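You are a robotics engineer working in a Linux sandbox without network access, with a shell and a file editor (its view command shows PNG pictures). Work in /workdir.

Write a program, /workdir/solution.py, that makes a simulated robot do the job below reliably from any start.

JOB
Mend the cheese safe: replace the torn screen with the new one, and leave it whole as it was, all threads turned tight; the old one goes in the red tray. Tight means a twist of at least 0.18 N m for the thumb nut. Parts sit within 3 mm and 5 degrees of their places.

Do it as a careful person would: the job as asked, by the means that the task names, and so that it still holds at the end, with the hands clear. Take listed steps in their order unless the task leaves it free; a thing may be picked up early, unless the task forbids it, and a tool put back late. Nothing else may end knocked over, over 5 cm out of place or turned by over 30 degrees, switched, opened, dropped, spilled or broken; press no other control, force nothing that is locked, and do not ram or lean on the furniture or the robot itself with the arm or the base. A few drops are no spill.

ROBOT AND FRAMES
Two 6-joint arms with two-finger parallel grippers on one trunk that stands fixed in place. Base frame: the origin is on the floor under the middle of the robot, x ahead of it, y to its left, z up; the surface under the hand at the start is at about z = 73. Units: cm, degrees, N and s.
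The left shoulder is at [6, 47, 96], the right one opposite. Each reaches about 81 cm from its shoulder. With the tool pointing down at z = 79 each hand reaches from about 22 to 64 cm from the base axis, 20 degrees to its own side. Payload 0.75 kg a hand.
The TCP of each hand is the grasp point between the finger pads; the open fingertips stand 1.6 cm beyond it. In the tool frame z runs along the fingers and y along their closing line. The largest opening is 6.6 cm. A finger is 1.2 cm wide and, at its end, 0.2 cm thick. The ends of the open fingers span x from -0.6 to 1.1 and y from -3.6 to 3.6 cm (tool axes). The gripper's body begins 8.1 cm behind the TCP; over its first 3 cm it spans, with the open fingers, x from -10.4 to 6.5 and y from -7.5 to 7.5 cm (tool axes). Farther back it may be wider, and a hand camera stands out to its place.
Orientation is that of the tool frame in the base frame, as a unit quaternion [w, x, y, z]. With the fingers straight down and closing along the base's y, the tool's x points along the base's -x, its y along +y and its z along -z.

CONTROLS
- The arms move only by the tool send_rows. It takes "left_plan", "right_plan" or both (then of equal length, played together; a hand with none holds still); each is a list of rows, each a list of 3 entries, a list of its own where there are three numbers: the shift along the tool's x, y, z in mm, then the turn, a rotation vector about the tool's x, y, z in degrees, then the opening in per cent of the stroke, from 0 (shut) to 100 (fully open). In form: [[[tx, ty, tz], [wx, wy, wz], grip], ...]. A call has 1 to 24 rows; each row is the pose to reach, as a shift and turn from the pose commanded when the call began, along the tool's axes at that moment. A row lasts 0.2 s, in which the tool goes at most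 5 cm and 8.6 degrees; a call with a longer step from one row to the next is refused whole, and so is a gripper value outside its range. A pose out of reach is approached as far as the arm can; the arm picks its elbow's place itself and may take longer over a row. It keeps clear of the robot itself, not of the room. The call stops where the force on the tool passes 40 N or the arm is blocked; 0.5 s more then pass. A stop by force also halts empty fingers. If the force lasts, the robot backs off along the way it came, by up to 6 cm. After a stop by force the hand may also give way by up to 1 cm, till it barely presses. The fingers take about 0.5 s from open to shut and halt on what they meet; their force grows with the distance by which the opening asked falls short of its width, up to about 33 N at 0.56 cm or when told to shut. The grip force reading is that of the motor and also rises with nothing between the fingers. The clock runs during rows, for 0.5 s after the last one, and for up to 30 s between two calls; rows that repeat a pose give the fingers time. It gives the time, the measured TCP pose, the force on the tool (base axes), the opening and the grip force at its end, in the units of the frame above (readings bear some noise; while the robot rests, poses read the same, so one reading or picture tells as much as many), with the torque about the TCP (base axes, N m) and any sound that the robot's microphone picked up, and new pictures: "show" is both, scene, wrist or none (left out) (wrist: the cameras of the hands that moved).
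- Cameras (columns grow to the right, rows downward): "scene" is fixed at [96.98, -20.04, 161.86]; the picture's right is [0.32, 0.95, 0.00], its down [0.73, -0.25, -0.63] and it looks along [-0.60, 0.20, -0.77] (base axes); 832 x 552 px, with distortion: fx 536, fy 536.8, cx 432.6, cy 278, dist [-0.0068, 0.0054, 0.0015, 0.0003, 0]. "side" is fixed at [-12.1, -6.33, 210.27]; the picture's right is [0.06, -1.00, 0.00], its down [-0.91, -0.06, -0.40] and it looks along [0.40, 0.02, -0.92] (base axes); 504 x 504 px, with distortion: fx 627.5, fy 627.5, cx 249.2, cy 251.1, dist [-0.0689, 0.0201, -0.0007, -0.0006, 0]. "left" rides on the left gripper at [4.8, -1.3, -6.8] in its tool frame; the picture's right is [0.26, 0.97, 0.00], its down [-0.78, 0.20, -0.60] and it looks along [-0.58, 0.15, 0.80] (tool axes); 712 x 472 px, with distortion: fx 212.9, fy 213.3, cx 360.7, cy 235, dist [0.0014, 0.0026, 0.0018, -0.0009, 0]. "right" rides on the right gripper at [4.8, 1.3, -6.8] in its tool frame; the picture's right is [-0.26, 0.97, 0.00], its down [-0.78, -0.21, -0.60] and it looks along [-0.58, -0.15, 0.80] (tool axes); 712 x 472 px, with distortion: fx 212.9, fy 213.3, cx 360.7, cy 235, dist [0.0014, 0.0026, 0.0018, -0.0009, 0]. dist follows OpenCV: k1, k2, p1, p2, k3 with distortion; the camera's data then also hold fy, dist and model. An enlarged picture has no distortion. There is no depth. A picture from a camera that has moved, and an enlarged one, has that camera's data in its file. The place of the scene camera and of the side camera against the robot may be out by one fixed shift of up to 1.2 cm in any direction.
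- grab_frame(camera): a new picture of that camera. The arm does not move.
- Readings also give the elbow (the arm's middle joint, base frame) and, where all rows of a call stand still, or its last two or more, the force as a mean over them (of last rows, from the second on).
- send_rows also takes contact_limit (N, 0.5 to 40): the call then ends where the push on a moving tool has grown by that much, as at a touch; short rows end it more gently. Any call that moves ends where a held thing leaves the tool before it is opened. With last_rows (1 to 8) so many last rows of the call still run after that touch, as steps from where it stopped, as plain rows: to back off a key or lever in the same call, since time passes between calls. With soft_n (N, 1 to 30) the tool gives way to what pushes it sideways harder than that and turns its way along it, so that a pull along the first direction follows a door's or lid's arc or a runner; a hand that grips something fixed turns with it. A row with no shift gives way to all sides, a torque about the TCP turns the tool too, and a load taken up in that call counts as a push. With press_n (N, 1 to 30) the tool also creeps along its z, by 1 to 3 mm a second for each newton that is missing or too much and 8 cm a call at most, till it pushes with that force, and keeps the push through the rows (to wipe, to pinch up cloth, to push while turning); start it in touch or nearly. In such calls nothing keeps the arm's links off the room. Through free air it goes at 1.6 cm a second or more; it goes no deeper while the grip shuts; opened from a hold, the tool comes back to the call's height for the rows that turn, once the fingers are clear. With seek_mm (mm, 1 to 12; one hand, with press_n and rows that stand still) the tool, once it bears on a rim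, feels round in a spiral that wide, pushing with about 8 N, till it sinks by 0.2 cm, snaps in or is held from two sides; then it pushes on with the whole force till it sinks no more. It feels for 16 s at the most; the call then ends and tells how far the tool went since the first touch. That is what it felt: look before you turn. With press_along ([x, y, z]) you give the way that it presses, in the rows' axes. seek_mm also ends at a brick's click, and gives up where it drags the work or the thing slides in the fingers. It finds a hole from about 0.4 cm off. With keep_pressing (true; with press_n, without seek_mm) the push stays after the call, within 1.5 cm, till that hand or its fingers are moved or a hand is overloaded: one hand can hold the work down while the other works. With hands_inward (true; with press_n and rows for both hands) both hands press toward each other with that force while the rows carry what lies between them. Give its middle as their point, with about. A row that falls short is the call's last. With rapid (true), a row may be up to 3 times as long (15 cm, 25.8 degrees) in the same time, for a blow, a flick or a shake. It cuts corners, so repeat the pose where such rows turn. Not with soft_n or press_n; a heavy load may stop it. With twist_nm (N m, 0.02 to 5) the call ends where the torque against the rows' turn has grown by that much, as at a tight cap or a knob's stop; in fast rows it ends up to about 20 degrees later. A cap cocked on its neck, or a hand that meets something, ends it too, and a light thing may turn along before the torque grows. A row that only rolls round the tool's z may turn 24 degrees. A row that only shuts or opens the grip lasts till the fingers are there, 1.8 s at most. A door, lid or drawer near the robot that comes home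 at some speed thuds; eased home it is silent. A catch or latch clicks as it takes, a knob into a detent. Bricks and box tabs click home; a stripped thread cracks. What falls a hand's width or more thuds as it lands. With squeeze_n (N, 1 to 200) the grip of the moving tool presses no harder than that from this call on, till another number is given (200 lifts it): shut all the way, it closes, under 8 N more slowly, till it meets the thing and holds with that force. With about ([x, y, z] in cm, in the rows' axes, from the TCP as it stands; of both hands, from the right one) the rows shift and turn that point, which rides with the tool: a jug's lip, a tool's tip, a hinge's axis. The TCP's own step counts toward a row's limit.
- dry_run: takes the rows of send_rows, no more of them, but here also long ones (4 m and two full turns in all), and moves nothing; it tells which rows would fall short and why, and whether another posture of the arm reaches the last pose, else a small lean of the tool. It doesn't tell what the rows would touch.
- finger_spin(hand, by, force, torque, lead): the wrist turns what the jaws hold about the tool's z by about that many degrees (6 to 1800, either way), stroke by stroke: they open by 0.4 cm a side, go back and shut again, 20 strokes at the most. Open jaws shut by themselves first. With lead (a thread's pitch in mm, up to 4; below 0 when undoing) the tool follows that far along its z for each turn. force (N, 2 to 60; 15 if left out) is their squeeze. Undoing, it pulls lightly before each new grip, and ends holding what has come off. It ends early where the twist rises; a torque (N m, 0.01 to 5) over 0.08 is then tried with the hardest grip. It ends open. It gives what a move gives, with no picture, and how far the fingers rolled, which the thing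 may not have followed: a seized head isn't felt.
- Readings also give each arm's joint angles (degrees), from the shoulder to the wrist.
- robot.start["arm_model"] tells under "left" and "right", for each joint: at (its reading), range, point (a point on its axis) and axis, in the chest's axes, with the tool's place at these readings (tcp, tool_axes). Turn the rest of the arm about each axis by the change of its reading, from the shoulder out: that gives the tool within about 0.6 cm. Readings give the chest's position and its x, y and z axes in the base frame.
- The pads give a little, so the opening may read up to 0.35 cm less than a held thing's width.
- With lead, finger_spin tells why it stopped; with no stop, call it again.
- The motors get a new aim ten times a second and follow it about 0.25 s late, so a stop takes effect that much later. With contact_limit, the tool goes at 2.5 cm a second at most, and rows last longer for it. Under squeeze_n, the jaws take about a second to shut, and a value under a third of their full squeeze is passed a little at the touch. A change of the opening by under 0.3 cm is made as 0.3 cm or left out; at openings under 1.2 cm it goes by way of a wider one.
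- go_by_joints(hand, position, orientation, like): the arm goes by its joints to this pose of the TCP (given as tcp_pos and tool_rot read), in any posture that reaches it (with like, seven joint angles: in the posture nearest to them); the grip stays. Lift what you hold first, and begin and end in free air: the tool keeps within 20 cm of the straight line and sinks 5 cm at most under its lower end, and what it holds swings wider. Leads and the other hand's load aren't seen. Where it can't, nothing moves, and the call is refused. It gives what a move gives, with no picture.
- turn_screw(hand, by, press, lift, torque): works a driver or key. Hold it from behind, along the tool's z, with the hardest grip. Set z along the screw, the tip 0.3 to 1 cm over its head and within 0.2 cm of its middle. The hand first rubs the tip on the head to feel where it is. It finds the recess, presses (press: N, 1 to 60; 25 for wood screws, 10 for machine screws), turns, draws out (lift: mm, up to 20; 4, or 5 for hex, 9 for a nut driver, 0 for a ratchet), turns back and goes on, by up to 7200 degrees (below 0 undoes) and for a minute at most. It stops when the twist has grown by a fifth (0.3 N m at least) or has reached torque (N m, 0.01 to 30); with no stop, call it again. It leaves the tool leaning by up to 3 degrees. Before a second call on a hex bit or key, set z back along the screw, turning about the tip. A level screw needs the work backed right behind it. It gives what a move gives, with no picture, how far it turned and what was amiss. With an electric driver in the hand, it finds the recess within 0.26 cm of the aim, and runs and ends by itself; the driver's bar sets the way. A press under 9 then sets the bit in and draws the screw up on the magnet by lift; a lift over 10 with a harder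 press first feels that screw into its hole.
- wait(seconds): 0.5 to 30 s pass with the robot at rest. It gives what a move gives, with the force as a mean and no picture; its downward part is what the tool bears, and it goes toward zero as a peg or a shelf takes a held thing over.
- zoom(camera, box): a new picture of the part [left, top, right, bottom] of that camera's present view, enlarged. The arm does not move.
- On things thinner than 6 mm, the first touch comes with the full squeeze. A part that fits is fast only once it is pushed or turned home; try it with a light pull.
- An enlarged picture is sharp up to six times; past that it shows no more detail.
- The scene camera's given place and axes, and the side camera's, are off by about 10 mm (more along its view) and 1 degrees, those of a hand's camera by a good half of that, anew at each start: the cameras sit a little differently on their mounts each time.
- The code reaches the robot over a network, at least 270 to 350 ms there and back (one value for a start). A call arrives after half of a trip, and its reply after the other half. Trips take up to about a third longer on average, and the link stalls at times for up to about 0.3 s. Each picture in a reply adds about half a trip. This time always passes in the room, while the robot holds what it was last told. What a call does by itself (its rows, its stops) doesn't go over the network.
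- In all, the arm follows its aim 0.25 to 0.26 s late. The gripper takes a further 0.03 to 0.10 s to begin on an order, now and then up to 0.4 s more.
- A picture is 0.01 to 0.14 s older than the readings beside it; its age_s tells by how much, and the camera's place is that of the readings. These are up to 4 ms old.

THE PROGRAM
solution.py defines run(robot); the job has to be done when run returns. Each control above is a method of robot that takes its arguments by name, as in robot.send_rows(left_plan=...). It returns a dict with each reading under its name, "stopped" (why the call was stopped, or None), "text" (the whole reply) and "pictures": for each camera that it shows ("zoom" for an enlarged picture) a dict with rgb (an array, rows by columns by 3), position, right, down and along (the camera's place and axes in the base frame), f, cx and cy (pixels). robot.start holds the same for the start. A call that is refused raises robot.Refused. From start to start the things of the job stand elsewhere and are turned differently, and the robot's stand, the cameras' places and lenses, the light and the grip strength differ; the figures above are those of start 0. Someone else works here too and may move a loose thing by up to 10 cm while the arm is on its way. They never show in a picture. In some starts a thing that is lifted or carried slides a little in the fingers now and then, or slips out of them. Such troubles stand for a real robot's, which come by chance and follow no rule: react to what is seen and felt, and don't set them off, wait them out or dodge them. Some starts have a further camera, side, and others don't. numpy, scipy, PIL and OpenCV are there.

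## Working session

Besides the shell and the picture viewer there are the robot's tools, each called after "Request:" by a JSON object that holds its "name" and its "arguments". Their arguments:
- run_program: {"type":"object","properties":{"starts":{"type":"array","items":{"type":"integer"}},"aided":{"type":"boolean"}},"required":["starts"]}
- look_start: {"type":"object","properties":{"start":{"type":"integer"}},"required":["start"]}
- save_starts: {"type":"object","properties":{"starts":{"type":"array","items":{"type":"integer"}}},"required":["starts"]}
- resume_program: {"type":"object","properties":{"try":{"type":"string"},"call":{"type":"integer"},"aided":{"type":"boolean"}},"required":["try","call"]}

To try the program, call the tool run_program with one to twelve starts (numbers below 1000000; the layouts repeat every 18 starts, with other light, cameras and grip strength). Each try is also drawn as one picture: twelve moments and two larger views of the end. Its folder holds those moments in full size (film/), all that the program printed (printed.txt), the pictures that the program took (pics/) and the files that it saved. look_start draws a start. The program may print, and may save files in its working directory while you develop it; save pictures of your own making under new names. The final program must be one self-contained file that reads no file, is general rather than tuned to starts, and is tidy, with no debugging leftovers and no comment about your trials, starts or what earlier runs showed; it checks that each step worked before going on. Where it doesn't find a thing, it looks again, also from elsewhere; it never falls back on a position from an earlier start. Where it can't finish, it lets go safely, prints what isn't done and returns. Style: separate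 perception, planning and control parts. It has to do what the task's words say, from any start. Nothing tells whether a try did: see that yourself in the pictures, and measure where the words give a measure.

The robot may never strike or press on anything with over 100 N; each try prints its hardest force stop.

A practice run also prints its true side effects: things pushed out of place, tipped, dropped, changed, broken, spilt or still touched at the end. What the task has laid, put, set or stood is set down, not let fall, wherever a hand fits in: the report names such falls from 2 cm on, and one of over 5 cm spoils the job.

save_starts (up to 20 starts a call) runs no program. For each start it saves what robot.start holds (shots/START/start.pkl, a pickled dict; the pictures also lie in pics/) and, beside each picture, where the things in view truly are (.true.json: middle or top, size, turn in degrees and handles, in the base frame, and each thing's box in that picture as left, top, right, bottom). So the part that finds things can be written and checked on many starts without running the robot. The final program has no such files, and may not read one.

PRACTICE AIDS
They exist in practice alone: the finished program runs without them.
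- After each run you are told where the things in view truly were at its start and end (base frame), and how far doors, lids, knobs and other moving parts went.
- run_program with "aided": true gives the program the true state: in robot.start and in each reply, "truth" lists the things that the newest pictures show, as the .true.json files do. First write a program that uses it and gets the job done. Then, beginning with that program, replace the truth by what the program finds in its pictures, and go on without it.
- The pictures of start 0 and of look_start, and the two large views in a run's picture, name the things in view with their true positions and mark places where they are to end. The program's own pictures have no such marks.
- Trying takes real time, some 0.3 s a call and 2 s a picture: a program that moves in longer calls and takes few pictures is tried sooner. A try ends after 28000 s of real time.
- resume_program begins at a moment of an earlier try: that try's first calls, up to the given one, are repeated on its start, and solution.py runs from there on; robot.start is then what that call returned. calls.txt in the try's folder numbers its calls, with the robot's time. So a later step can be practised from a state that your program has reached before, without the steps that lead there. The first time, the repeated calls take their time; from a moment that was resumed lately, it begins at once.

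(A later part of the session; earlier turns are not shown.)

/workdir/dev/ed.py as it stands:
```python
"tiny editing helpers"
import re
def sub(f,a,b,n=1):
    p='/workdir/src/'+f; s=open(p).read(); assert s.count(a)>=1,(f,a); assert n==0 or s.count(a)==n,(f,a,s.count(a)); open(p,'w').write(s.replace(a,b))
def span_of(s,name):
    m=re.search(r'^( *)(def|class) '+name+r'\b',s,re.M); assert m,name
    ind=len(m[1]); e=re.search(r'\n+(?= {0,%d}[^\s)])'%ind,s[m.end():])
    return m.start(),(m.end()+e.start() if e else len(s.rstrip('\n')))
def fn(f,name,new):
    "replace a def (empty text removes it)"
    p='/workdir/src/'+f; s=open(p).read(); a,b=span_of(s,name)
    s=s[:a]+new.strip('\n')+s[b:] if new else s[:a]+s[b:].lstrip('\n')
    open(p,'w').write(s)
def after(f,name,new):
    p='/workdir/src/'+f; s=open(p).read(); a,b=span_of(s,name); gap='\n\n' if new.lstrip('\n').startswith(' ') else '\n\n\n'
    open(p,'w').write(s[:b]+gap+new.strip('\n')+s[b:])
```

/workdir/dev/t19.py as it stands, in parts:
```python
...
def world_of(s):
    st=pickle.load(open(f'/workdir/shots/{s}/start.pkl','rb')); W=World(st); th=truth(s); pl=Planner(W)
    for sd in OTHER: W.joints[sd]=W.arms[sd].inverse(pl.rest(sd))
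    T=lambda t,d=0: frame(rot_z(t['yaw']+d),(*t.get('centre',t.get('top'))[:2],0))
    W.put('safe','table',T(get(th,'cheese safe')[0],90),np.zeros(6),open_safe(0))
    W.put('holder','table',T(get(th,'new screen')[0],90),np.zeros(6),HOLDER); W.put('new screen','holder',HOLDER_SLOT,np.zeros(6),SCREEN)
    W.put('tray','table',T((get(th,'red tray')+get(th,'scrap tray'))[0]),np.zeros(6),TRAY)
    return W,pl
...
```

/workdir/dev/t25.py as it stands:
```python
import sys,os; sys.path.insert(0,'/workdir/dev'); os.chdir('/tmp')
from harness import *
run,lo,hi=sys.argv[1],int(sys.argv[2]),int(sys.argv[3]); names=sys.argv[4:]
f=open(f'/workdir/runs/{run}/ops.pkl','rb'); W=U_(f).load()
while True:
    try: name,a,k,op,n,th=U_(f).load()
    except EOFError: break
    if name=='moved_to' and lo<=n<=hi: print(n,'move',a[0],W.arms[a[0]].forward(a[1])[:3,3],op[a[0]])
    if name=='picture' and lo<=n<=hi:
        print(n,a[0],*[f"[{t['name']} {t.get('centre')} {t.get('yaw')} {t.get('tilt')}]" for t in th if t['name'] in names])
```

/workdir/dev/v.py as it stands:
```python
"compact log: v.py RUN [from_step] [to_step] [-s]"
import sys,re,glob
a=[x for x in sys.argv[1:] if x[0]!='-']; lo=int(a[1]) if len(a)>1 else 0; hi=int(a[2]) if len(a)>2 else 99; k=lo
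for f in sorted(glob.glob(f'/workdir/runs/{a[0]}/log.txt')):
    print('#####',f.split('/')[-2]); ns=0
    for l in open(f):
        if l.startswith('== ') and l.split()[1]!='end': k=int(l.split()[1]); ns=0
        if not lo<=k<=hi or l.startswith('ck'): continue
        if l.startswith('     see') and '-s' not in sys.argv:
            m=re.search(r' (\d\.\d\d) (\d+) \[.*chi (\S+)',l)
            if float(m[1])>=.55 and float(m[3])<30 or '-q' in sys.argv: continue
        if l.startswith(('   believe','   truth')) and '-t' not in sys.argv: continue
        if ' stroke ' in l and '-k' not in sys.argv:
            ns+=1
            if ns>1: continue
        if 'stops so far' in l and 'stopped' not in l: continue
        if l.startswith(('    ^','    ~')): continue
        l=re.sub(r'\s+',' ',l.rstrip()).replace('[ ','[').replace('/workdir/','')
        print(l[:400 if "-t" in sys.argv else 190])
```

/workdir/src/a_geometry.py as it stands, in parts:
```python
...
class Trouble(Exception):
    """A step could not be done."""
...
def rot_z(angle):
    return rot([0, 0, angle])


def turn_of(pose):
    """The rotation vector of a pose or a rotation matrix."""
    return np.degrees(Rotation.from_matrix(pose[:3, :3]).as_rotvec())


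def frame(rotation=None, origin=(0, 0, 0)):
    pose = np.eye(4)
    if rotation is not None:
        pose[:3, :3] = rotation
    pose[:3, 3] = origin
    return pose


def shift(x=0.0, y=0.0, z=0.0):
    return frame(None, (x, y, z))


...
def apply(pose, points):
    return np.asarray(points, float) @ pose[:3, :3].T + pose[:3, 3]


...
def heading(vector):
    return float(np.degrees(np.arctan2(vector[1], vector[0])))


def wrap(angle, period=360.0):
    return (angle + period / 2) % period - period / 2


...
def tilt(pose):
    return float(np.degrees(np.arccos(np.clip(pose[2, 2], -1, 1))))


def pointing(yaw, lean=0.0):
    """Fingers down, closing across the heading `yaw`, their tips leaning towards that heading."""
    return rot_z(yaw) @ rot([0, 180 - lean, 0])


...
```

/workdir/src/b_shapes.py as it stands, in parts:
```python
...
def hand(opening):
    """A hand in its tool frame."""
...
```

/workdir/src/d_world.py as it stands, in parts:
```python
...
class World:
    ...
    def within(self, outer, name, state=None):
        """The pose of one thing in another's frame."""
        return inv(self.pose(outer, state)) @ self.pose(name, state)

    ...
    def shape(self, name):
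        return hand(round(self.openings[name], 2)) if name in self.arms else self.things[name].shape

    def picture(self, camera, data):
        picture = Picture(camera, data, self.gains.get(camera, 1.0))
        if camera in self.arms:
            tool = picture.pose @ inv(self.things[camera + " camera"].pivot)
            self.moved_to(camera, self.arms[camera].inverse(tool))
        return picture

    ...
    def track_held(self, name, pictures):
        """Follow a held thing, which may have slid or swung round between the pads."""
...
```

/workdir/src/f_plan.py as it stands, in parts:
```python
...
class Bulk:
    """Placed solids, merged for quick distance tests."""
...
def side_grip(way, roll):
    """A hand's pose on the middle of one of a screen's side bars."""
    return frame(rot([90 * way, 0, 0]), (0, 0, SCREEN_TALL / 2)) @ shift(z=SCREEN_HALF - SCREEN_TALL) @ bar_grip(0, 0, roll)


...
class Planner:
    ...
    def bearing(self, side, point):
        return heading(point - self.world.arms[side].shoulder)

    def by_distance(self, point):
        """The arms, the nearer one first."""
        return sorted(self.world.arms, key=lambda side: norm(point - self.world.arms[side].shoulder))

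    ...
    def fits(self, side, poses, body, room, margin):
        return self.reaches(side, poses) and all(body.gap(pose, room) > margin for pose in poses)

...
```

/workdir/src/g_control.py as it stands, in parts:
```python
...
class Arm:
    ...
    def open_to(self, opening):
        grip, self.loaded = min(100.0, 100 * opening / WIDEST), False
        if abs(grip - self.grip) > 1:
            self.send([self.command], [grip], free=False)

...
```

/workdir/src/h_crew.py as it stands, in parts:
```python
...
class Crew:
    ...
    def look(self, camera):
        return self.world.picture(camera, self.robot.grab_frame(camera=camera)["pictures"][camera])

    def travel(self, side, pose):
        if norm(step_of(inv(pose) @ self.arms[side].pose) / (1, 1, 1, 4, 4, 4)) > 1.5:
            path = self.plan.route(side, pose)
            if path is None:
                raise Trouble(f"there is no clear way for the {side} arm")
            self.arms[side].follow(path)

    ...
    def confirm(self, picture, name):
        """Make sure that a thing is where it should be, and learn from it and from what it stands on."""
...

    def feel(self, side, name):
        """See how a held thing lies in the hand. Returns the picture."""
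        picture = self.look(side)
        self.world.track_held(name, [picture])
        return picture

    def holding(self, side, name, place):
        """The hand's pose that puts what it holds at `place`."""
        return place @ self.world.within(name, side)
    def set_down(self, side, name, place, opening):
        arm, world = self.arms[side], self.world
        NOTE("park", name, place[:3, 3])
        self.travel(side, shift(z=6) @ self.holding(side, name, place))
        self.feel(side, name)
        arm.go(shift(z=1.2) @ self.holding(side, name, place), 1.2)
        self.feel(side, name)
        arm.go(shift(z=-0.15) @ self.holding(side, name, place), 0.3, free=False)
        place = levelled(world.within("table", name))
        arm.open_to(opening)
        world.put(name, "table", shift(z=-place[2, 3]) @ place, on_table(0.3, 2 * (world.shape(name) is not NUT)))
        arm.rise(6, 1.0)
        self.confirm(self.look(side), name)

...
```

View /tmp/m.png

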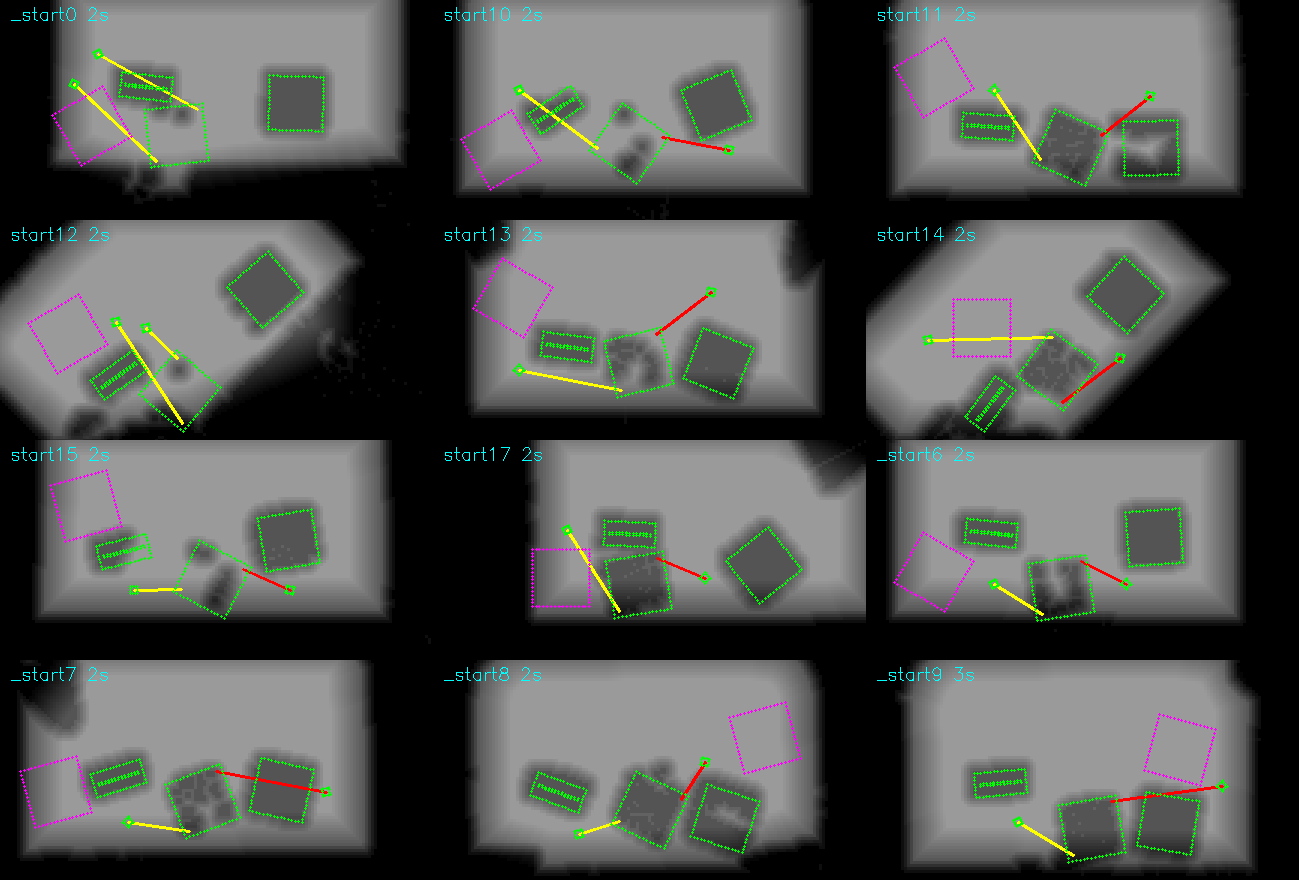

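```bash
cd /workdir; grep -n "def laying" -A28 src/f_plan.py | head -5; for r in 7 9 12 13 15 17; do echo "== $r"; python dev/v.py 028_start$r 6 6 -t | grep "truth" | grep -o "\[torn screen[^]]*\][^]]*\]\|\[red tray[^]]*\][^]]*\]" | tr '\n' ' '; grep -h "truth" runs/028_start$r/log.txt | sed -n 7p | grep -o "\[torn screen[^]]*\][^]]*\]\|\[red tray[^]]*\][^]]*\]" | tr '\n' ' '; echo; done; cat dev/t31.py
```

```text
345:    def laying(self, side, opening):
346-        """How a hand that holds a screen by its side lays it in the tray.
347-
348-        Returns the pose that stands the screen's far edge on the tray's floor, and the poses in which the open
349-        hand lets the near edge down on its lower finger and draws that finger out.
== 7
[torn screen [47.5, -22.8, 73.7] 167.0 90] [red tray [45.8, -22.6, 74.2] -102.0 0] [torn screen [47.5, -22.8, 73.7] 167.0 90] [red tray [45.8, -22.6, 74.2] -102.0 0] 
== 9
[torn screen [36.1, -27.5, 73.7] -99.0 90] [red tray [35.9, -28.6, 74.2] -99.0 0] [torn screen [36.1, -27.5, 73.7] -99.0 90] [red tray [35.9, -28.6, 74.2] -99.0 0] 
== 12
[torn screen [68.1, -15.2, 73.7] -139.0 90] [torn screen [68.1, -15.2, 73.7] -139.0 90] 
== 13
[torn screen [42.0, -22.5, 73.7] -112.0 90] [red tray [42.2, -23.3, 74.2] -112.0 0] [torn screen [42.0, -22.5, 73.7] -112.0 90] [red tray [42.2, -23.3, 74.2] -112.0 0] 
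== 15
[torn screen [58.6, -24.6, 73.7] -170.0 90] [torn screen [58.6, -24.6, 73.7] -170.0 90] 
== 17
[torn screen [52.2, -36.4, 75.2] -141.0 90] [red tray [47.4, -39.3, 74.2] 129.0 0] [torn screen [52.2, -36.4, 75.2] -141.0 90] [red tray [47.4, -39.3, 74.2] 129.0 0] 
import sys,os; sys.path.insert(0,'/workdir/dev'); os.chdir('/tmp')
import harness
from harness import *
harness.SAVE[0]=False
run=sys.argv[1]
def hook(W,R,op,a,r):
    if op=='track_held': a=(0,a[0]); r=r[0]
    if op in('track_held','observe') and a[1] in W.things and W.things[a[1]].parent in OTHER:
        n=a[1]; side=W.things[n].parent; p=W.within(side,n); q=inv(p)
        pad=apply(q,PADS[:3,3]); y=q[:3,1]
        tn={'roof':'safe roof'}.get(n,n if 'screen' in n else 'thumb nut'); mid={'roof':2}.get(n,6.45 if 'screen' in n else .8)
        t=[x for x in R.truth or [] if x['name']==tn]
        e=min((apply(inv(W.pose(side)),x['centre'])-apply(p,(0,0,mid)) for x in t),key=norm) if t else None
        out.append((n,R.n,op,pad,np.degrees(np.arcsin(y)),e,r.share if r else 0))
out=[]
W=replay(run,hook,last=int(sys.argv[2]))
for n,k,op,pad,y,e,sh in out:
    if len(sys.argv)<4 or n in sys.argv[3:]: print(n,k,op[:3],'pad',pad,'y',y,'true-bel(tool)',e,round(sh,2))
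```

```bash
cd /workdir; cat > /tmp/e3.py <<'EOF'
import sys; sys.path.insert(0,'/workdir/dev')
from ed import *
fn('f_plan.py','laying','''
    def laying(self, side, grip):
        """How a hand that holds a screen by its side lays it in the tray.

        Returns the poses that bring the screen's far edge in and stand it on the tray's floor, and those in which
        the open hand lets the near edge down on its lower finger and draws that finger out.
        """
        tray, body = self.world.pose("tray"), Bulk([(np.eye(4), hand(4.0).bulk)])
        room, length = self.room(side, ("tray", "table", OTHER[side])), 2 * SCREEN_HALF
        askew = min((inv(side_grip(way, roll)) @ grip for way, roll in product((-1, 1), (0, 180))),
                    key=lambda pose: norm(turn_of(pose)))
        facing = self.bearing(side, tray[:3, 3]) - heading(tray[:3, 0])
        ways = sorted(range(0, 360, 90), key=lambda way: abs(wrap(way - facing)))
        for way, slope, roll in product(ways, (55, 50, 60, 45, 65), (90, -90)):
            hinge = tray @ frame(rot_z(way)) @ shift(TRAY_INSIDE - 0.6, 0, TRAY_FLOOR)

            def leaning(angle, gap):
                edge = hinge @ frame(rot([0, angle, 0])) @ shift(-length) @ frame(rot([0, -angle, 0]))
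                return edge @ frame(pointing(0, 90 - slope)) @ shift(-gap / 2, 0, 2 - FINGER_END) @ frame(rot_z(roll))

            def backed(pose, back, up):
                return shift(*hinge[:3, :3] @ (-back, 0, up)) @ pose

            standing = leaning(slope, SCREEN_THICK) @ askew
            entry = [backed(standing, *step) for step in ((1.5, 5), (1.5, 0.8), (0, 0.6), (0, -0.1))]
            lowest = np.degrees(np.arcsin((0.4 + 2 * np.sin(np.radians(slope))) / length))
            path = [leaning(angle, 4.0) for angle in np.linspace(slope - 7, lowest, 14)]
            path += [backed(path[-1], 0.25 * step, 0.04 * step) for step in range(1, 7)]
            path += [path[-1] @ shift(z=-depth) for depth in (0.5, 1.5, 3, 5, 7)]
            if self.fits(side, entry + path[::4], body, room, 2):
                return entry, path
        raise Trouble(f"the {side} hand cannot reach into the tray")
''')
sub('i_job.py','''        self.feel(side, name)
        self.travel(side, shift(z=5) @ self.plan.laying(side, 4.0)[0])
        self.confirm(self.look(side), "tray")
        standing, path = self.plan.laying(side, 4.0)
        arm.go(shift(z=1) @ standing, 1.0)
        arm.go(shift(z=-0.1) @ standing, 0.3, free=False)
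        arm.open_to(4.0)
''','''        self.feel(side, name)
        self.travel(side, self.plan.laying(side, world.within(name, side))[0][0])
        self.confirm(self.feel(side, name), "tray")
        entry, path = self.plan.laying(side, world.within(name, side))
        self.travel(side, entry[0])
        for pose, pace in zip(entry[1:], (1.0, 0.5, 0.3)):
            arm.go(pose, pace, free=pace == 1.0)
        arm.open_to(4.0)
''')
fn('h_crew.py','feel','''
    def feel(self, side, name):
        """See how a held thing lies in the hand, a screen also from afar. Returns the hand's picture."""
        cameras = [side] + ["scene"] * (self.world.shape(name) is SCREEN)
        pictures = [self.look(camera) for camera in cameras]
        self.world.track_held(name, pictures)
        return pictures[0]
''')
EOF
python /tmp/e3.py; cat > /tmp/t.py <<'EOF'
import sys,os; sys.path.insert(0,'/workdir/dev'); os.chdir('/tmp')
from t19 import *
for s in range(18):
    W,pl=world_of(s); side=pl.by_distance(W.pose('tray')[:3,3])[0]; out=[]
    for piv in (0,-25,25):
        g=side_grip(1,0)@PADS@frame(rot([0,piv,0]))@inv(PADS)
        try: e,p=pl.laying(side,g); out.append(f'{piv}:ok {180-tilt(e[0]):.0f}')
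        except Trouble as t: out.append(f'{piv}:NO')
    print(s,side,out)
EOF
python /tmp/t.py
```

```text
0 right ['0:ok 35', '-25:ok 38', '25:ok 42']
1 right ['0:ok 25', '-25:ok 35', '25:ok 35']
2 right ['0:ok 35', '-25:ok 35', '25:ok 42']
3 right ['0:ok 25', '-25:ok 35', '25:ok 35']
4 right ['0:ok 35', '-25:ok 35', '25:ok 42']
5 right ['0:ok 35', '-25:NO', '25:ok 42']
6 right ['0:ok 30', '-25:ok 38', '25:ok 38']
7 right ['0:ok 45', '-25:NO', '25:ok 42']
8 right ['0:ok 35', '-25:ok 42', '25:ok 42']
9 right ['0:ok 35', '-25:ok 46', '25:ok 42']
10 right ['0:ok 35', '-25:ok 42', '25:ok 42']
11 right ['0:ok 25', '-25:ok 50', '25:ok 42']
12 right ['0:ok 35', '-25:ok 42', '25:ok 42']
13 right ['0:ok 35', '-25:ok 42', '25:ok 42']
14 right ['0:ok 35', '-25:ok 42', '25:ok 42']
15 right ['0:ok 25', '-25:ok 35', '25:ok 35']
16 right ['0:ok 35', '-25:ok 42', '25:ok 42']
17 right ['0:ok 30', '-25:ok 42', '25:ok 38']
```

```bash
cd /workdir; cat > /tmp/e4.py <<'EOF'
import sys; sys.path.insert(0,'/workdir/dev')
from ed import *
sub('f_plan.py','''        for way, slope, roll in product(ways, (55, 50, 60, 45, 65), (90, -90)):
''','''        far = (0, 0, length - 2 + FINGER_END)
        for share, way, slope, roll in product((1, 0.6, 0.2), ways, (55, 50, 60, 45, 65), (90, -90)):
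''')
sub('f_plan.py','''leaning(slope, SCREEN_THICK) @ askew
''','''leaning(slope, SCREEN_THICK) @ frame(rot(share * turn_of(askew)), far)
            standing = standing @ shift(*-apply(inv(askew), far))
''')
EOF
python /tmp/e4.py; python /tmp/t.py | grep -c NO; cp -r src bak/src_06; cat solution.py
```

```text
0
import sys; sys.path.insert(0,'/workdir/dev')
from harness import *
def run(robot):
    auto(robot)
```

Request:
{"name": "run_program", "arguments": {"starts": [0,1,2,3,4,5,6,8,10,11,14,16], "aided": true}}

```text
start 0: the program ran to its end; ended at 1354 s after 646 calls; force stops 0; side effects: none; picture: runs/029_start0/film.png
truly, at the start (base frame, cm): cheese safe middle [45.0, 12.9, 81.8], turned -84.0 degrees; new screen middle [61.1, 23.0, 80.4], turned -96.0 degrees; fly screen middle [45.7, 5.5, 81.6], turned 6.0 degrees; fly screen middle [52.3, 13.6, 81.6], turned -84.0 degrees; fly screen middle [44.2, 20.2, 81.6], turned 6.0 degrees; safe roof middle [45.0, 12.9, 90.2], turned -84.0 degrees; thumb nut middle [36.4, 19.7, 90.0], turned -84.0 degrees; thumb nut middle [53.5, 6.0, 90.0], turned -84.0 degrees; torn screen middle [37.6, 12.1, 81.6], turned -84.0 degrees; scrap tray top [55.4, -27.1, 73.4], turned 88.0 degrees; screen holder middle [61.1, 23.0, 74.5], turned -96.0 degrees; red tray middle [55.4, -27.1, 74.2], turned 88.0 degrees
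truly, at the end (base frame, cm): cheese safe middle [46.1, 13.2, 81.8], turned -89.0 degrees; new screen middle [38.7, 13.0, 81.6], turned -89.0 degrees; fly screen middle [46.2, 5.7, 81.6], turned 1.0 degrees; fly screen middle [53.5, 13.3, 81.6], turned -89.0 degrees; fly screen middle [45.9, 20.5, 81.6], turned 1.0 degrees; safe roof middle [46.1, 13.2, 90.2], turned -89.0 degrees; thumb nut middle [38.2, 20.8, 90.0], turned 131.0 degrees; thumb nut middle [79.4, 36.0, 73.8], turned 134.0 degrees; torn screen middle [56.4, -27.3, 73.7], turned 178.0 degrees; scrap tray top [55.5, -27.1, 73.4], turned 88.0 degrees; screen holder middle [61.5, 22.9, 74.5], turned -97.0 degrees
FAILED 11 put the first nut back Trouble('neither hand can take first nut')

start 1: the program ran to its end; ended at 1681 s after 804 calls; force stops 0; side effects: none; picture: runs/029_start1/film.png
truly, at the start (base frame, cm): cheese safe middle [47.0, 7.0, 81.8], turned -87.0 degrees; new screen middle [54.6, 33.5, 80.4], turned -86.0 degrees; fly screen middle [47.4, -0.3, 81.6], turned 3.0 degrees; fly screen middle [54.4, 7.4, 81.6], turned -87.0 degrees; fly screen middle [46.7, 14.4, 81.6], turned 3.0 degrees; safe roof middle [47.0, 7.0, 90.2], turned -87.0 degrees; thumb nut middle [38.9, 14.4, 90.0], turned -87.0 degrees; thumb nut middle [55.2, -0.3, 90.0], turned -87.0 degrees; torn screen middle [39.6, 6.7, 81.6], turned -87.0 degrees; scrap tray top [57.3, -19.4, 73.4], turned -68.0 degrees; screen holder middle [54.6, 33.5, 74.5], turned -86.0 degrees
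truly, at the end (base frame, cm): 
FAILED 12 tighten the first nut Trouble('the first nut was not found')

start 2: the program ran to its end; ended at 1518 s after 669 calls; force stops 0; side effects: none; picture: runs/029_start2/film.png
truly, at the start (base frame, cm): cheese safe middle [43.8, -1.4, 81.8], turned -92.0 degrees; new screen middle [56.6, 30.7, 80.4], turned -98.0 degrees; fly screen middle [43.6, -8.8, 81.6], turned -2.0 degrees; fly screen middle [51.2, -1.6, 81.6], turned -92.0 degrees; fly screen middle [44.0, 6.0, 81.6], turned -2.0 degrees; safe roof middle [43.8, -1.4, 90.2], turned -92.0 degrees; thumb nut middle [36.3, 6.6, 90.0], turned -92.0 degrees; thumb nut middle [51.3, -9.4, 90.0], turned -92.0 degrees; torn screen middle [36.4, -1.2, 81.6], turned -92.0 degrees; scrap tray top [45.5, -25.1, 73.4], turned -88.0 degrees; red tray middle [45.5, -25.1, 74.2], turned -88.0 degrees; screen holder middle [56.6, 30.7, 74.5], turned -98.0 degrees
truly, at the end (base frame, cm): cheese safe middle [43.9, -2.0, 81.8], turned -90.0 degrees; new screen middle [36.5, -1.9, 81.6], turned -90.0 degrees; fly screen middle [43.8, -9.4, 81.6], turned 0.0 degrees; fly screen middle [51.3, -2.0, 81.6], turned -90.0 degrees; fly screen middle [43.9, 5.4, 81.6], turned 0.0 degrees; safe roof middle [44.0, -1.9, 90.2], turned -90.0 degrees; thumb nut middle [36.1, 5.8, 90.0], turned 115.0 degrees; thumb nut middle [51.6, -9.7, 90.0], turned 96.0 degrees; torn screen middle [45.1, -24.8, 73.7], turned -178.0 degrees; scrap tray top [45.7, -25.1, 73.4], turned -88.0 degrees; red tray middle [45.7, -25.1, 74.2], turned -88.0 degrees

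start 3: the program ran to its end; ended at 1638 s after 719 calls; force stops 0; side effects: none; picture: runs/029_start3/film.png
truly, at the start (base frame, cm): cheese safe middle [45.1, -0.1, 81.8], turned -109.0 degrees; new screen middle [57.4, 27.0, 80.4], turned -122.0 degrees; fly screen middle [42.6, -7.1, 81.6], turned -19.0 degrees; fly screen middle [52.0, -2.5, 81.6], turned -109.0 degrees; fly screen middle [47.5, 6.9, 81.6], turned -19.0 degrees; safe roof middle [45.1, -0.1, 90.2], turned -109.0 degrees; thumb nut middle [40.2, 9.7, 90.0], turned -109.0 degrees; thumb nut middle [49.9, -10.0, 90.0], turned -109.0 degrees; torn screen middle [38.1, 2.3, 81.6], turned -109.0 degrees; scrap tray top [58.2, -24.0, 73.4], turned -99.0 degrees; red tray middle [58.2, -24.0, 74.2], turned -99.0 degrees; screen holder middle [57.4, 27.0, 74.5], turned -122.0 degrees
truly, at the end (base frame, cm): cheese safe middle [45.4, -0.3, 81.8], turned -113.0 degrees; new screen middle [38.6, 2.5, 81.6], turned 67.0 degrees; fly screen middle [42.6, -7.1, 81.6], turned -23.0 degrees; fly screen middle [52.3, -3.2, 81.6], turned -113.0 degrees; fly screen middle [48.3, 6.5, 81.6], turned -23.0 degrees; safe roof middle [45.6, -0.3, 90.2], turned -113.0 degrees; thumb nut middle [41.3, 9.8, 90.0], turned 35.0 degrees; thumb nut middle [49.6, -10.5, 90.0], turned 73.0 degrees; torn screen middle [60.1, -24.1, 73.7], turned 171.0 degrees; scrap tray top [58.3, -24.0, 73.4], turned -99.0 degrees

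start 4: the program ran to its end; ended at 1569 s after 683 calls; force stops 0; side effects: none; picture: runs/029_start4/film.png
truly, at the start (base frame, cm): cheese safe middle [40.3, 8.0, 81.8], turned -96.0 degrees; new screen middle [56.4, 15.2, 80.4], turned -88.0 degrees; fly screen middle [39.5, 0.6, 81.6], turned -6.0 degrees; fly screen middle [47.7, 7.2, 81.6], turned -96.0 degrees; fly screen middle [41.1, 15.4, 81.6], turned -6.0 degrees; safe roof middle [40.3, 8.0, 90.2], turned -96.0 degrees; thumb nut middle [33.5, 16.6, 90.0], turned -96.0 degrees; thumb nut middle [47.1, -0.6, 90.0], turned -96.0 degrees; torn screen middle [33.0, 8.8, 81.6], turned -96.0 degrees; scrap tray top [53.0, -28.4, 73.4], turned -106.0 degrees; red tray middle [53.0, -28.4, 74.2], turned -106.0 degrees; screen holder middle [56.4, 15.2, 74.5], turned -88.0 degrees
truly, at the end (base frame, cm): cheese safe middle [40.1, 7.9, 81.8], turned -100.0 degrees; new screen middle [32.8, 9.1, 81.6], turned -100.0 degrees; fly screen middle [38.8, 0.6, 81.6], turned -10.0 degrees; fly screen middle [47.4, 6.6, 81.6], turned -100.0 degrees; fly screen middle [41.3, 15.2, 81.6], turned -10.0 degrees; safe roof middle [40.1, 7.9, 90.2], turned -100.0 degrees; thumb nut middle [33.7, 16.8, 90.0], turned 140.0 degrees; thumb nut middle [46.4, -1.0, 90.0], turned 9.0 degrees; torn screen middle [53.2, -28.3, 73.7], turned 164.0 degrees; scrap tray top [53.1, -28.4, 73.4], turned -107.0 degrees

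start 5: the program ran to its end; ended at 856 s after 391 calls; force stops 0; side effects: none; picture: runs/029_start5/film.png
truly, at the start (base frame, cm): cheese safe middle [45.6, 6.7, 81.8], turned -106.0 degrees; new screen middle [63.8, 23.2, 80.4], turned -87.0 degrees; fly screen middle [43.5, -0.4, 81.6], turned -16.0 degrees; fly screen middle [52.7, 4.7, 81.6], turned -106.0 degrees; fly screen middle [47.6, 13.8, 81.6], turned -16.0 degrees; safe roof middle [45.6, 6.7, 90.2], turned -106.0 degrees; thumb nut middle [40.2, 16.3, 90.0], turned -106.0 degrees; thumb nut middle [50.9, -2.9, 90.0], turned -106.0 degrees; torn screen middle [38.5, 8.7, 81.6], turned -106.0 degrees; scrap tray top [49.9, -25.6, 73.4], turned -113.0 degrees; red tray middle [49.9, -25.6, 74.2], turned -113.0 degrees
truly, at the end (base frame, cm): cheese safe middle [45.9, 6.5, 81.8], turned -105.0 degrees; new screen middle [38.7, 8.4, 81.6], turned -105.0 degrees; fly screen middle [44.0, -0.6, 81.6], turned -15.0 degrees; fly screen middle [53.1, 4.6, 81.6], turned -104.0 degrees; fly screen middle [47.7, 13.7, 81.6], turned -15.0 degrees; safe roof middle [45.8, 31.8, 75.0], turned -89.0 degrees; thumb nut middle [61.6, 43.8, 73.8], turned -176.0 degrees; thumb nut middle [50.6, -42.2, 73.8], turned 90.0 degrees; torn screen middle [50.0, -25.8, 73.7], turned -113.0 degrees; scrap tray top [50.0, -25.4, 73.4], turned -113.0 degrees; screen holder middle [63.6, 23.2, 74.5], turned -87.0 degrees; red tray middle [50.0, -25.4, 74.2], turned -113.0 degrees
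FAILED 8 put the roof back Trouble('neither hand can take roof')

start 6: the program ran to its end; ended at 1703 s after 812 calls; force stops 0; side effects: none; picture: runs/029_start6/film.png
truly, at the start (base frame, cm): cheese safe middle [40.5, 6.7, 81.8], turned -81.0 degrees; new screen middle [58.5, 30.3, 80.4], turned -95.0 degrees; fly screen middle [41.7, -0.6, 81.6], turned 9.0 degrees; fly screen middle [47.8, 7.9, 81.6], turned -81.0 degrees; fly screen middle [39.3, 14.0, 81.6], turned 9.0 degrees; safe roof middle [40.5, 6.7, 90.2], turned -81.0 degrees; thumb nut middle [31.6, 13.1, 90.0], turned -81.0 degrees; thumb nut middle [49.4, 0.3, 90.0], turned -81.0 degrees; scrap tray top [57.5, -24.1, 73.4], turned -86.0 degrees; red tray middle [57.5, -24.1, 74.2], turned -86.0 degrees
truly, at the end (base frame, cm): cheese safe middle [40.7, 5.8, 81.8], turned -75.0 degrees; new screen middle [33.5, 3.9, 81.6], turned -75.0 degrees; fly screen middle [42.5, -1.4, 81.6], turned 14.0 degrees; fly screen middle [47.9, 7.6, 81.6], turned -75.0 degrees; fly screen middle [38.8, 12.9, 81.6], turned 14.0 degrees; safe roof middle [40.7, 5.7, 90.2], turned -75.0 degrees; thumb nut middle [31.3, 11.3, 90.0], turned 101.0 degrees; thumb nut middle [50.1, 0.2, 90.0], turned 71.0 degrees; torn screen middle [57.7, -24.1, 73.7], turned -176.0 degrees; scrap tray top [57.7, -24.1, 73.4], turned -85.0 degrees

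start 8: the program ran to its end; ended at 899 s after 465 calls; force stops 2, the hardest at 40 N; side effects: safe roof is still touched; picture: runs/029_start8/film.png
truly, at the start (base frame, cm): cheese safe middle [40.0, -1.0, 81.8], turned -115.0 degrees; new screen middle [46.1, 29.5, 80.4], turned -110.0 degrees; fly screen middle [36.8, -7.7, 81.6], turned -25.0 degrees; fly screen middle [46.6, -4.2, 81.6], turned -115.0 degrees; fly screen middle [43.1, 5.6, 81.6], turned -25.0 degrees; safe roof middle [40.0, -1.0, 90.2], turned -115.0 degrees; thumb nut middle [36.3, 9.3, 90.0], turned -115.0 degrees; thumb nut middle [43.6, -11.4, 90.0], turned -115.0 degrees; torn screen middle [33.3, 2.1, 81.6], turned -115.0 degrees; scrap tray top [36.9, -25.9, 73.4], turned -108.0 degrees; red tray middle [36.9, -25.9, 74.2], turned -108.0 degrees; screen holder middle [46.1, 29.5, 74.5], turned -110.0 degrees
truly, at the end (base frame, cm): cheese safe middle [37.8, -11.2, 83.1], turned -129.0 degrees; new screen middle [32.0, -6.6, 82.6], turned -129.0 degrees; fly screen middle [33.1, -16.9, 83.9], turned -39.0 degrees; fly screen middle [43.5, -15.9, 83.3], turned -129.0 degrees; fly screen middle [42.5, -5.5, 82.0], turned -39.0 degrees; safe roof middle [27.5, -37.0, 107.9], turned -101.0 degrees; thumb nut middle [54.1, 16.5, 73.8], turned 138.0 degrees; thumb nut middle [56.0, -23.0, 73.8], turned 69.0 degrees; torn screen middle [37.7, -23.6, 73.7], turned -109.0 degrees; red tray middle [37.1, -25.3, 74.2], turned -109.0 degrees
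FAILED 8 put the roof back Trouble('the safe was not found')

start 10: the program ran to its end; ended at 1431 s after 678 calls; force stops 0; side effects: none; picture: runs/029_start10/film.png
truly, at the start (base frame, cm): cheese safe middle [41.8, 6.5, 81.8], turned -125.0 degrees; new screen middle [52.7, 31.2, 80.4], turned -57.0 degrees; fly screen middle [37.6, 0.4, 81.6], turned -35.0 degrees; fly screen middle [47.9, 2.3, 81.6], turned -125.0 degrees; fly screen middle [46.1, 12.6, 81.6], turned -35.0 degrees; safe roof middle [41.8, 6.5, 90.2], turned -125.0 degrees; thumb nut middle [39.9, 17.3, 90.0], turned -125.0 degrees; thumb nut middle [43.8, -4.3, 90.0], turned -125.0 degrees; torn screen middle [35.8, 10.7, 81.6], turned -125.0 degrees; scrap tray top [54.5, -22.3, 73.4], turned -68.0 degrees
truly, at the end (base frame, cm): cheese safe middle [41.5, 6.8, 81.8], turned -130.0 degrees; new screen middle [35.8, 11.5, 81.6], turned -130.0 degrees; fly screen middle [36.8, 1.1, 81.6], turned -40.0 degrees; fly screen middle [47.2, 2.0, 81.6], turned -130.0 degrees; fly screen middle [46.3, 12.4, 81.6], turned -40.0 degrees; safe roof middle [41.5, 6.8, 90.2], turned -130.0 degrees; thumb nut middle [40.6, 17.7, 90.0], turned 58.0 degrees; thumb nut middle [42.5, -4.1, 90.0], turned 56.0 degrees; torn screen middle [54.5, -22.8, 73.7], turned -69.0 degrees; scrap tray top [54.5, -22.3, 73.4], turned -68.0 degrees

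start 11: the program ran to its end; ended at 1350 s after 663 calls; force stops 0; side effects: none; picture: runs/029_start11/film.png
truly, at the start (base frame, cm): cheese safe middle [40.9, 3.5, 81.8], turned -114.0 degrees; new screen middle [48.1, 31.0, 80.4], turned -95.0 degrees; fly screen middle [37.8, -3.3, 81.6], turned -24.0 degrees; fly screen middle [47.6, 0.4, 81.6], turned -114.0 degrees; fly screen middle [43.9, 10.2, 81.6], turned -24.0 degrees; safe roof middle [40.9, 3.5, 90.2], turned -114.0 degrees; thumb nut middle [37.0, 13.7, 90.0], turned -114.0 degrees; thumb nut middle [44.7, -6.8, 90.0], turned -114.0 degrees; torn screen middle [34.1, 6.5, 81.6], turned -114.0 degrees; scrap tray top [40.4, -23.4, 73.4], turned -89.0 degrees; red tray middle [40.4, -23.4, 74.2], turned -89.0 degrees
truly, at the end (base frame, cm): cheese safe middle [40.2, 4.1, 81.8], turned -125.0 degrees; new screen middle [34.1, 8.3, 81.6], turned -125.0 degrees; fly screen middle [36.0, -1.9, 81.6], turned -35.0 degrees; fly screen middle [46.2, 0.0, 81.6], turned -125.0 degrees; fly screen middle [44.4, 10.2, 81.6], turned -35.0 degrees; safe roof middle [40.3, 4.2, 90.2], turned -125.0 degrees; thumb nut middle [38.2, 14.9, 90.0], turned 87.0 degrees; thumb nut middle [42.1, -6.7, 90.0], turned 101.0 degrees; torn screen middle [42.6, -23.5, 73.7], turned -179.0 degrees; scrap tray top [40.8, -23.4, 73.4], turned -89.0 degrees; red tray middle [40.8, -23.4, 74.2], turned -89.0 degrees; screen holder middle [48.1, 31.0, 74.5], turned -95.0 degrees

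start 14: the program ran to its end; ended at 1696 s after 704 calls; force stops 0; side effects: none; picture: runs/029_start14/film.png
truly, at the start (base frame, cm): cheese safe middle [39.7, 8.4, 81.8], turned -36.0 degrees; new screen middle [28.4, 30.8, 80.4], turned -37.0 degrees; fly screen middle [45.7, 4.0, 81.6], turned 54.0 degrees; fly screen middle [44.0, 14.3, 81.6], turned -36.0 degrees; fly screen middle [33.7, 12.7, 81.6], turned 54.0 degrees; safe roof middle [39.7, 8.4, 90.2], turned -36.0 degrees; thumb nut middle [28.8, 6.7, 90.0], turned -36.0 degrees; thumb nut middle [50.5, 10.0, 90.0], turned -36.0 degrees; torn screen middle [35.3, 2.4, 81.6], turned -36.0 degrees; scrap tray top [64.8, -14.4, 73.4], turned -43.0 degrees; screen holder middle [28.4, 30.8, 74.5], turned -37.0 degrees; red tray middle [64.8, -14.4, 74.2], turned -43.0 degrees
truly, at the end (base frame, cm): cheese safe middle [39.7, 8.8, 81.8], turned -39.0 degrees; new screen middle [35.0, 3.1, 81.6], turned -39.0 degrees; fly screen middle [45.4, 4.2, 81.6], turned 51.0 degrees; fly screen middle [44.4, 14.5, 81.6], turned -39.0 degrees; fly screen middle [33.9, 13.5, 81.6], turned 51.0 degrees; safe roof middle [39.7, 8.9, 90.2], turned -39.0 degrees; thumb nut middle [28.8, 7.7, 90.0], turned 149.0 degrees; thumb nut middle [50.6, 9.9, 90.0], turned 73.0 degrees; torn screen middle [64.8, -14.4, 73.7], turned -132.0 degrees; scrap tray top [64.8, -14.3, 73.4], turned -42.0 degrees; screen holder middle [28.4, 30.8, 74.5], turned -37.0 degrees

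start 16: the program ran to its end; ended at 1741 s after 761 calls; force stops 0; side effects: none; picture: runs/029_start16/film.png
truly, at the start (base frame, cm): cheese safe middle [42.5, 11.1, 81.8], turned -56.0 degrees; new screen middle [52.7, 38.9, 80.4], turned -65.0 degrees; fly screen middle [46.7, 5.0, 81.6], turned 34.0 degrees; fly screen middle [48.6, 15.3, 81.6], turned -56.0 degrees; fly screen middle [38.3, 17.3, 81.6], turned 34.0 degrees; safe roof middle [42.5, 11.1, 90.2], turned -56.0 degrees; thumb nut middle [31.7, 13.2, 90.0], turned -56.0 degrees; thumb nut middle [53.3, 9.1, 90.0], turned -56.0 degrees; torn screen middle [36.4, 7.0, 81.6], turned -56.0 degrees; scrap tray top [43.6, -19.1, 73.4], turned -126.0 degrees; red tray middle [43.6, -19.1, 74.2], turned -126.0 degrees
truly, at the end (base frame, cm): cheese safe middle [42.2, 13.5, 81.8], turned -49.0 degrees; new screen middle [36.7, 8.6, 81.6], turned -49.0 degrees; fly screen middle [47.0, 7.9, 81.6], turned 41.0 degrees; fly screen middle [47.7, 18.4, 81.6], turned -49.0 degrees; fly screen middle [37.3, 19.0, 81.6], turned 41.0 degrees; safe roof middle [42.2, 13.6, 90.2], turned -49.0 degrees; thumb nut middle [31.2, 14.2, 90.0], turned -174.0 degrees; thumb nut middle [53.1, 12.8, 90.0], turned 106.0 degrees; torn screen middle [43.1, -18.7, 73.7], turned 144.0 degrees; scrap tray top [43.7, -19.1, 73.4], turned -125.0 degrees; screen holder middle [52.7, 38.9, 74.5], turned -65.0 degrees; red tray middle [43.7, -19.1, 74.2], turned -125.0 degrees
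```

```bash
cd /workdir; grep -c SETBACK runs/029_*/log.txt | tr '\n' ' ' | sed 's#runs/029_##g; s#/log.txt##g'; echo; for s in 2 3 4 6 10 11 14 16; do grep -H "SETBACK" runs/029_start$s/log.txt | cut -c10-150; done; python dev/v.py 029_start0 11 11 -q | grep -v " stroke \|felt\|File\|^ *[a-z]* *=\|self\.\|return" | head -50
```

```text
start0:5 start1:5 start10:1 start11:0 start14:0 start16:1 start2:0 start3:1 start4:0 start5:5 start6:0 start8:5 
start3/log.txt:n441 t969.8 SETBACK Trouble('the second nut lies too far askew in the hand')
start10/log.txt:n547 t1147.3 SETBACK Trouble('the right arm cannot take the pose that is needed')
start16/log.txt:n629 t1344.4 SETBACK Trouble('the first nut lies too far askew in the hand')
##### 029_start0
n624 t1317.2 take first nut left -5.28 30
n627 t1323.9 SETBACK Moved('the first nut is not where it was')
n638 t1341.6 found first nut [79.31 36.23 73.27 1.08 -1.04 -90. ]
n638 t1341.6 SETBACK Trouble('neither hand can take first nut')
n640 t1345.2 SETBACK Trouble('neither hand can take first nut')
n642 t1348.0 SETBACK Trouble('neither hand can take first nut')
n644 t1350.8 SETBACK Trouble('neither hand can take first nut')
Traceback (most recent call last):
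core.Trouble: neither hand can take first nut
```

```bash
cd /workdir; python dev/v.py 029_start1 11 12 -q | grep -v " stroke \|felt\|File\|^ *[a-z]* *=\|self\.\|return" | head -50; python dev/v.py 029_start5 8 8 -q | grep -v " stroke \|felt\|File\|^ *[a-z]* *=\|self\.\|return" | head -20;  python dev/v.py 029_start8 8 8 -q | grep -v " stroke \|felt\|File\|^ *[a-z]* *=\|self\.\|return" | head -40
```

```text
##### 029_start1
n624 t1381.6 take first nut right -14.13 36
n636 t1402.0 grasp first nut right 2.46 33.0
n652 t1429.6 ends [0.15 -0.05 1.61 0.15 -0.05 1.61] visionerr [-0.03 -0.04 0.01]
n655 t1436.5 ends [-0.13 0.19 0.26 -0.13 0.19 0.26] visionerr [-0.04 0.03 -0.04]
n658 t1443.3 ends [0.26 -0.11 0.35 0.26 -0.11 0.35] visionerr [-0.01 -0.07 -0.05]
n661 t1450.1 ends [0.04 0.07 -0.15 0.04 0.07 -0.15] visionerr [0.02 -0.06 -0.05]
n664 t1457.1 ends [-0.06 0.22 -0.75 -0.06 0.22 -0.75] visionerr [-0.21 0.16 0.05]
n667 t1460.9 pushed -0.3 [0. 0.03 0.01 0.46 -0.55 -0.07] [8.2 7.2 1.4]
n670 t1465.2 plan right 42 6.36 82.36
 !! call 690 send_rows {'heard': 'thud'}
n695 t1515.1 SETBACK Moved('the first nut is not where it was')
n724 t1562.1 SETBACK Trouble('the first nut was not found')
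n751 t1602.7 SETBACK Trouble('the first nut was not found')
n777 t1641.8 SETBACK Trouble('the first nut was not found')
n802 t1678.0 SETBACK Trouble('the first nut was not found')
Traceback (most recent call last):
core.Trouble: the first nut was not found

##### 029_start5
n356 t794.6 take roof left -21.75 12
n366 t816.4 grasp roof left 2.69 32.2
 !! call 370 send_rows {'stopped': 'stopped in row 1 (left hand): the held thing left the tool; the commanded pose is now the measured one'}
n370 t823.0 SETBACK Stopped('the left arm stopped in row 1 (left hand): the held thing left the tool; the commanded pose is now the measured one')
n383 t843.3 found roof [42.72 6.86 72.4 4.35 -12.79 -0.19]
n383 t843.3 SETBACK Trouble('neither hand can take roof')
n385 t847.0 SETBACK Trouble('neither hand can take roof')
n387 t849.9 SETBACK Trouble('neither hand can take roof')
n389 t852.8 SETBACK Trouble('neither hand can take roof')
Traceback (most recent call last):
core.Trouble: neither hand can take roof

##### 029_start8
n327 t636.5 take roof right 7.93 12
n337 t655.7 grasp roof right 2.69 31.0
n358 t695.4 ends [0.13 0.04 0.23 0.04 0. 1.46] visionerr [-0.04 -0.01 0.05]
n361 t702.1 ends [0.04 0.03 0.63 0.03 0.05 1.61] visionerr [0.01 -0.1 0.02]
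n364 t708.8 ends [0.02 0.15 0.31 -0. 0.14 0.86] visionerr [0.02 -0.04 0.09]
n367 t715.5 ends [-0.15 -0.03 -0.94 0.04 0.19 -0. ] visionerr [0.05 -0.03 0.03]
n370 t722.2 ends [0.03 0.13 0.05 0.01 0.13 0.92] visionerr [-0.06 -0.02 0.08]
n373 t728.9 ends [0.1 0.06 0.62 0.04 0.01 1.23] visionerr [0.01 -0.06 0.13]
n376 t735.5 ends [0.01 0.16 0.1 0.11 0.26 0.16] visionerr [0.06 0.03 0.13]
n379 t742.2 ends [-0.13 -0.07 0.57 0.01 0.1 -0.32] visionerr [-0.01 -0.03 0.12]
n382 t748.9 ends [0.02 -0.09 0.08 0.1 0.01 -0.79] visionerr [0.05 -0.04 0.14]
n385 t755.6 ends [0.02 -0. 0.04 0. -0. -0.81] visionerr [0.01 0.01 0.12]
n388 t762.2 ends [-0.03 0.07 0.26 -0.09 0.04 -0.81] visionerr [0.03 -0.04 0.12]
n391 t768.9 ends [0.29 0.31 0.13 0.05 0.19 -1.85] visionerr [-0.03 -0.07 0.13]
n391 t768.9 SETBACK Trouble('the right arm cannot take the pose that is needed')
n395 t775.2 park roof [60. -41. 73.11]
 !! call 396 send_rows {'stopped': 'stopped in row 5 (right hand): the force on the tool passed its limit at 40 N (the readings are from after the stop); the commanded pose is now the measur
n396 t778.7 SETBACK Stopped('the right arm stopped in row 5 (right hand): the force on the tool passed its limit at 40 N (the readings are from after the stop); the commanded pose is now the
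n399 t781.2 park roof [60. -41. 73.11]
 !! call 400 send_rows {'stopped': 'stopped in row 4 (right hand): the force on the tool passed its limit at 40 N (the readings are from after the stop); the commanded pose is now the measur
n400 t783.3 SETBACK Stopped('the right arm stopped in row 4 (right hand): the force on the tool passed its limit at 40 N (the readings are from after the stop); the commanded pose is now the
n403 t785.9 park roof [62. -41. 73.11]
n412 t802.2 take roof right 6.13 12
n421 t818.1 grasp roof right 2.69 30.7
n432 t836.7 SETBACK Moved('the safe is not where it was')
n463 t894.8 SETBACK Trouble('the safe was not found')
Traceback (most recent call last):
core.Trouble: the safe was not found
```

```bash
cd /workdir; python dev/v.py 029_start1 11 12 -k -s | awk '/n667/,/n695 /' | grep -v "right safe\|left safe" | cut -c1-150; grep -v "thumb" runs/029_start1/calls.txt | sed -n '668,672p' | cut -c1-200; python dev/t25.py 029_start1 660 700 "thumb nut" | cut -c1-200 | head -30
```

```text
n667 t1460.9 pushed -0.3 [0. 0.03 0.01 0.46 -0.55 -0.07] [8.2 7.2 1.4]
 see 670 right first nut 1.00 56 [-0.04 0.04 -0. 0.02 0.02 0.01] chi 0.2
== 12 tighten the first nut n670 t1465.2 real 2511
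n670 t1465.2 plan right 42 6.36 82.36
 see 679 right first nut 1.00 21 [0.01 -0.05 0. 0.01 0.02 0.01] chi 0.5
 see 681 right first nut 0.98 60 [-0.01 0. 0.01 -0. -0. -0.01] chi 0.1
 see 683 right first nut 0.89 65 [0.02 -0. -0.01 0. 0.01 0.04] chi 0.3
 see 685 right first nut 0.92 65 [0.04 0.02 -0.03 0.01 0.03 0.03] chi 0.9
n689 t1502.4 stroke first nut 0.57 [0.01 0.01 0. ] 0.05 [-8.1 -10.3 -0.5] 2.44
 !! call 690 send_rows {'heard': 'thud'}
 see 691 right first nut 0.00 0 [-0. -0. -0. -0. -0. -0.] chi 0.0
 see 691 right first nut 0.00 0 [-0. 0. 0. -0. -0. -0.] chi 0.0
n695 t1515.1 stroke first nut 0.57 [-0. -0.02 0. ] 0.11 [-14.9 -20.1 -5.5] 0.5
668 1463.4 s send_rows
669 1465.2 s send_rows
670 1465.5 s grab_frame
671 1470.5 s send_rows
672 1471.7 s send_rows
660 right [thumb nut [39.4, 17.2, 90.0] 157.0 0] [thumb nut [53.9, 0.9, 91.3] 39.0 0]
661 left [thumb nut [39.4, 17.2, 90.0] 157.0 0] [thumb nut [53.9, 0.9, 91.3] 39.0 0]
662 move right [54.08 -0.38 91.96] 2.46
663 right [thumb nut [39.6, 17.0, 90.0] 156.0 0] [thumb nut [54.0, 0.5, 90.6] 38.0 0]
664 left [thumb nut [39.6, 17.0, 90.0] 156.0 0] [thumb nut [54.0, 0.5, 90.6] 38.0 0]
665 move right [54.09 -0.5  91.94] 2.46
666 right [thumb nut [39.7, 17.0, 90.0] 156.0 0] [thumb nut [54.0, 0.4, 90.6] 37.0 1]
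667 left [thumb nut [39.7, 17.0, 90.0] 156.0 0] [thumb nut [54.0, 0.4, 90.6] 37.0 1]
668 move right [53.99 -0.63 91.87] 2.46
669 move right [54.15 -0.44 96.64] 4.16
670 right [thumb nut [39.7, 17.0, 90.0] 156.0 0] [thumb nut [54.0, 0.4, 90.6] 37.0 0]
671 move right [ 26.47 -36.56 110.5 ] 4.16
672 move left [52.45 11.35 98.07] 3.96
673 move left [44.31 16.71 95.02] 0.0
674 left [thumb nut [39.7, 17.0, 90.0] 156.0 0] [thumb nut [54.0, 0.4, 90.6] 37.0 0]
675 move left [44.35 16.49 91.92] 0.0
676 move left [44.76 16.26 91.4 ] 0.0
677 move right [ 26.36 -36.59 110.4 ] 4.16
678 move right [ 54.55  -0.33 100.76] 4.16
679 right [thumb nut [39.7, 17.0, 90.0] 156.0 0] [thumb nut [54.0, 0.4, 90.6] 37.0 0]
680 move right [54.62 -0.18 95.39] 4.16
681 right [thumb nut [39.7, 17.0, 90.0] 156.0 0] [thumb nut [54.0, 0.4, 90.6] 37.0 0]
682 move right [54.45 -0.34 92.17] 4.16
683 right [thumb nut [39.7, 17.0, 90.0] 156.0 0] [thumb nut [54.0, 0.4, 90.6] 37.0 0]
684 move right [54.39 -0.45 91.45] 4.16
685 move right [54.79 -0.08 93.56] 4.16
685 right [thumb nut [39.7, 17.0, 90.0] 156.0 0] [thumb nut [54.0, 0.4, 90.6] 37.0 0]
686 move right [54.49 -0.09 92.2 ] 4.16
687 move right [54.28 -0.25 91.45] 4.16
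688 move right [54.29 -0.23 91.82] 4.16
```

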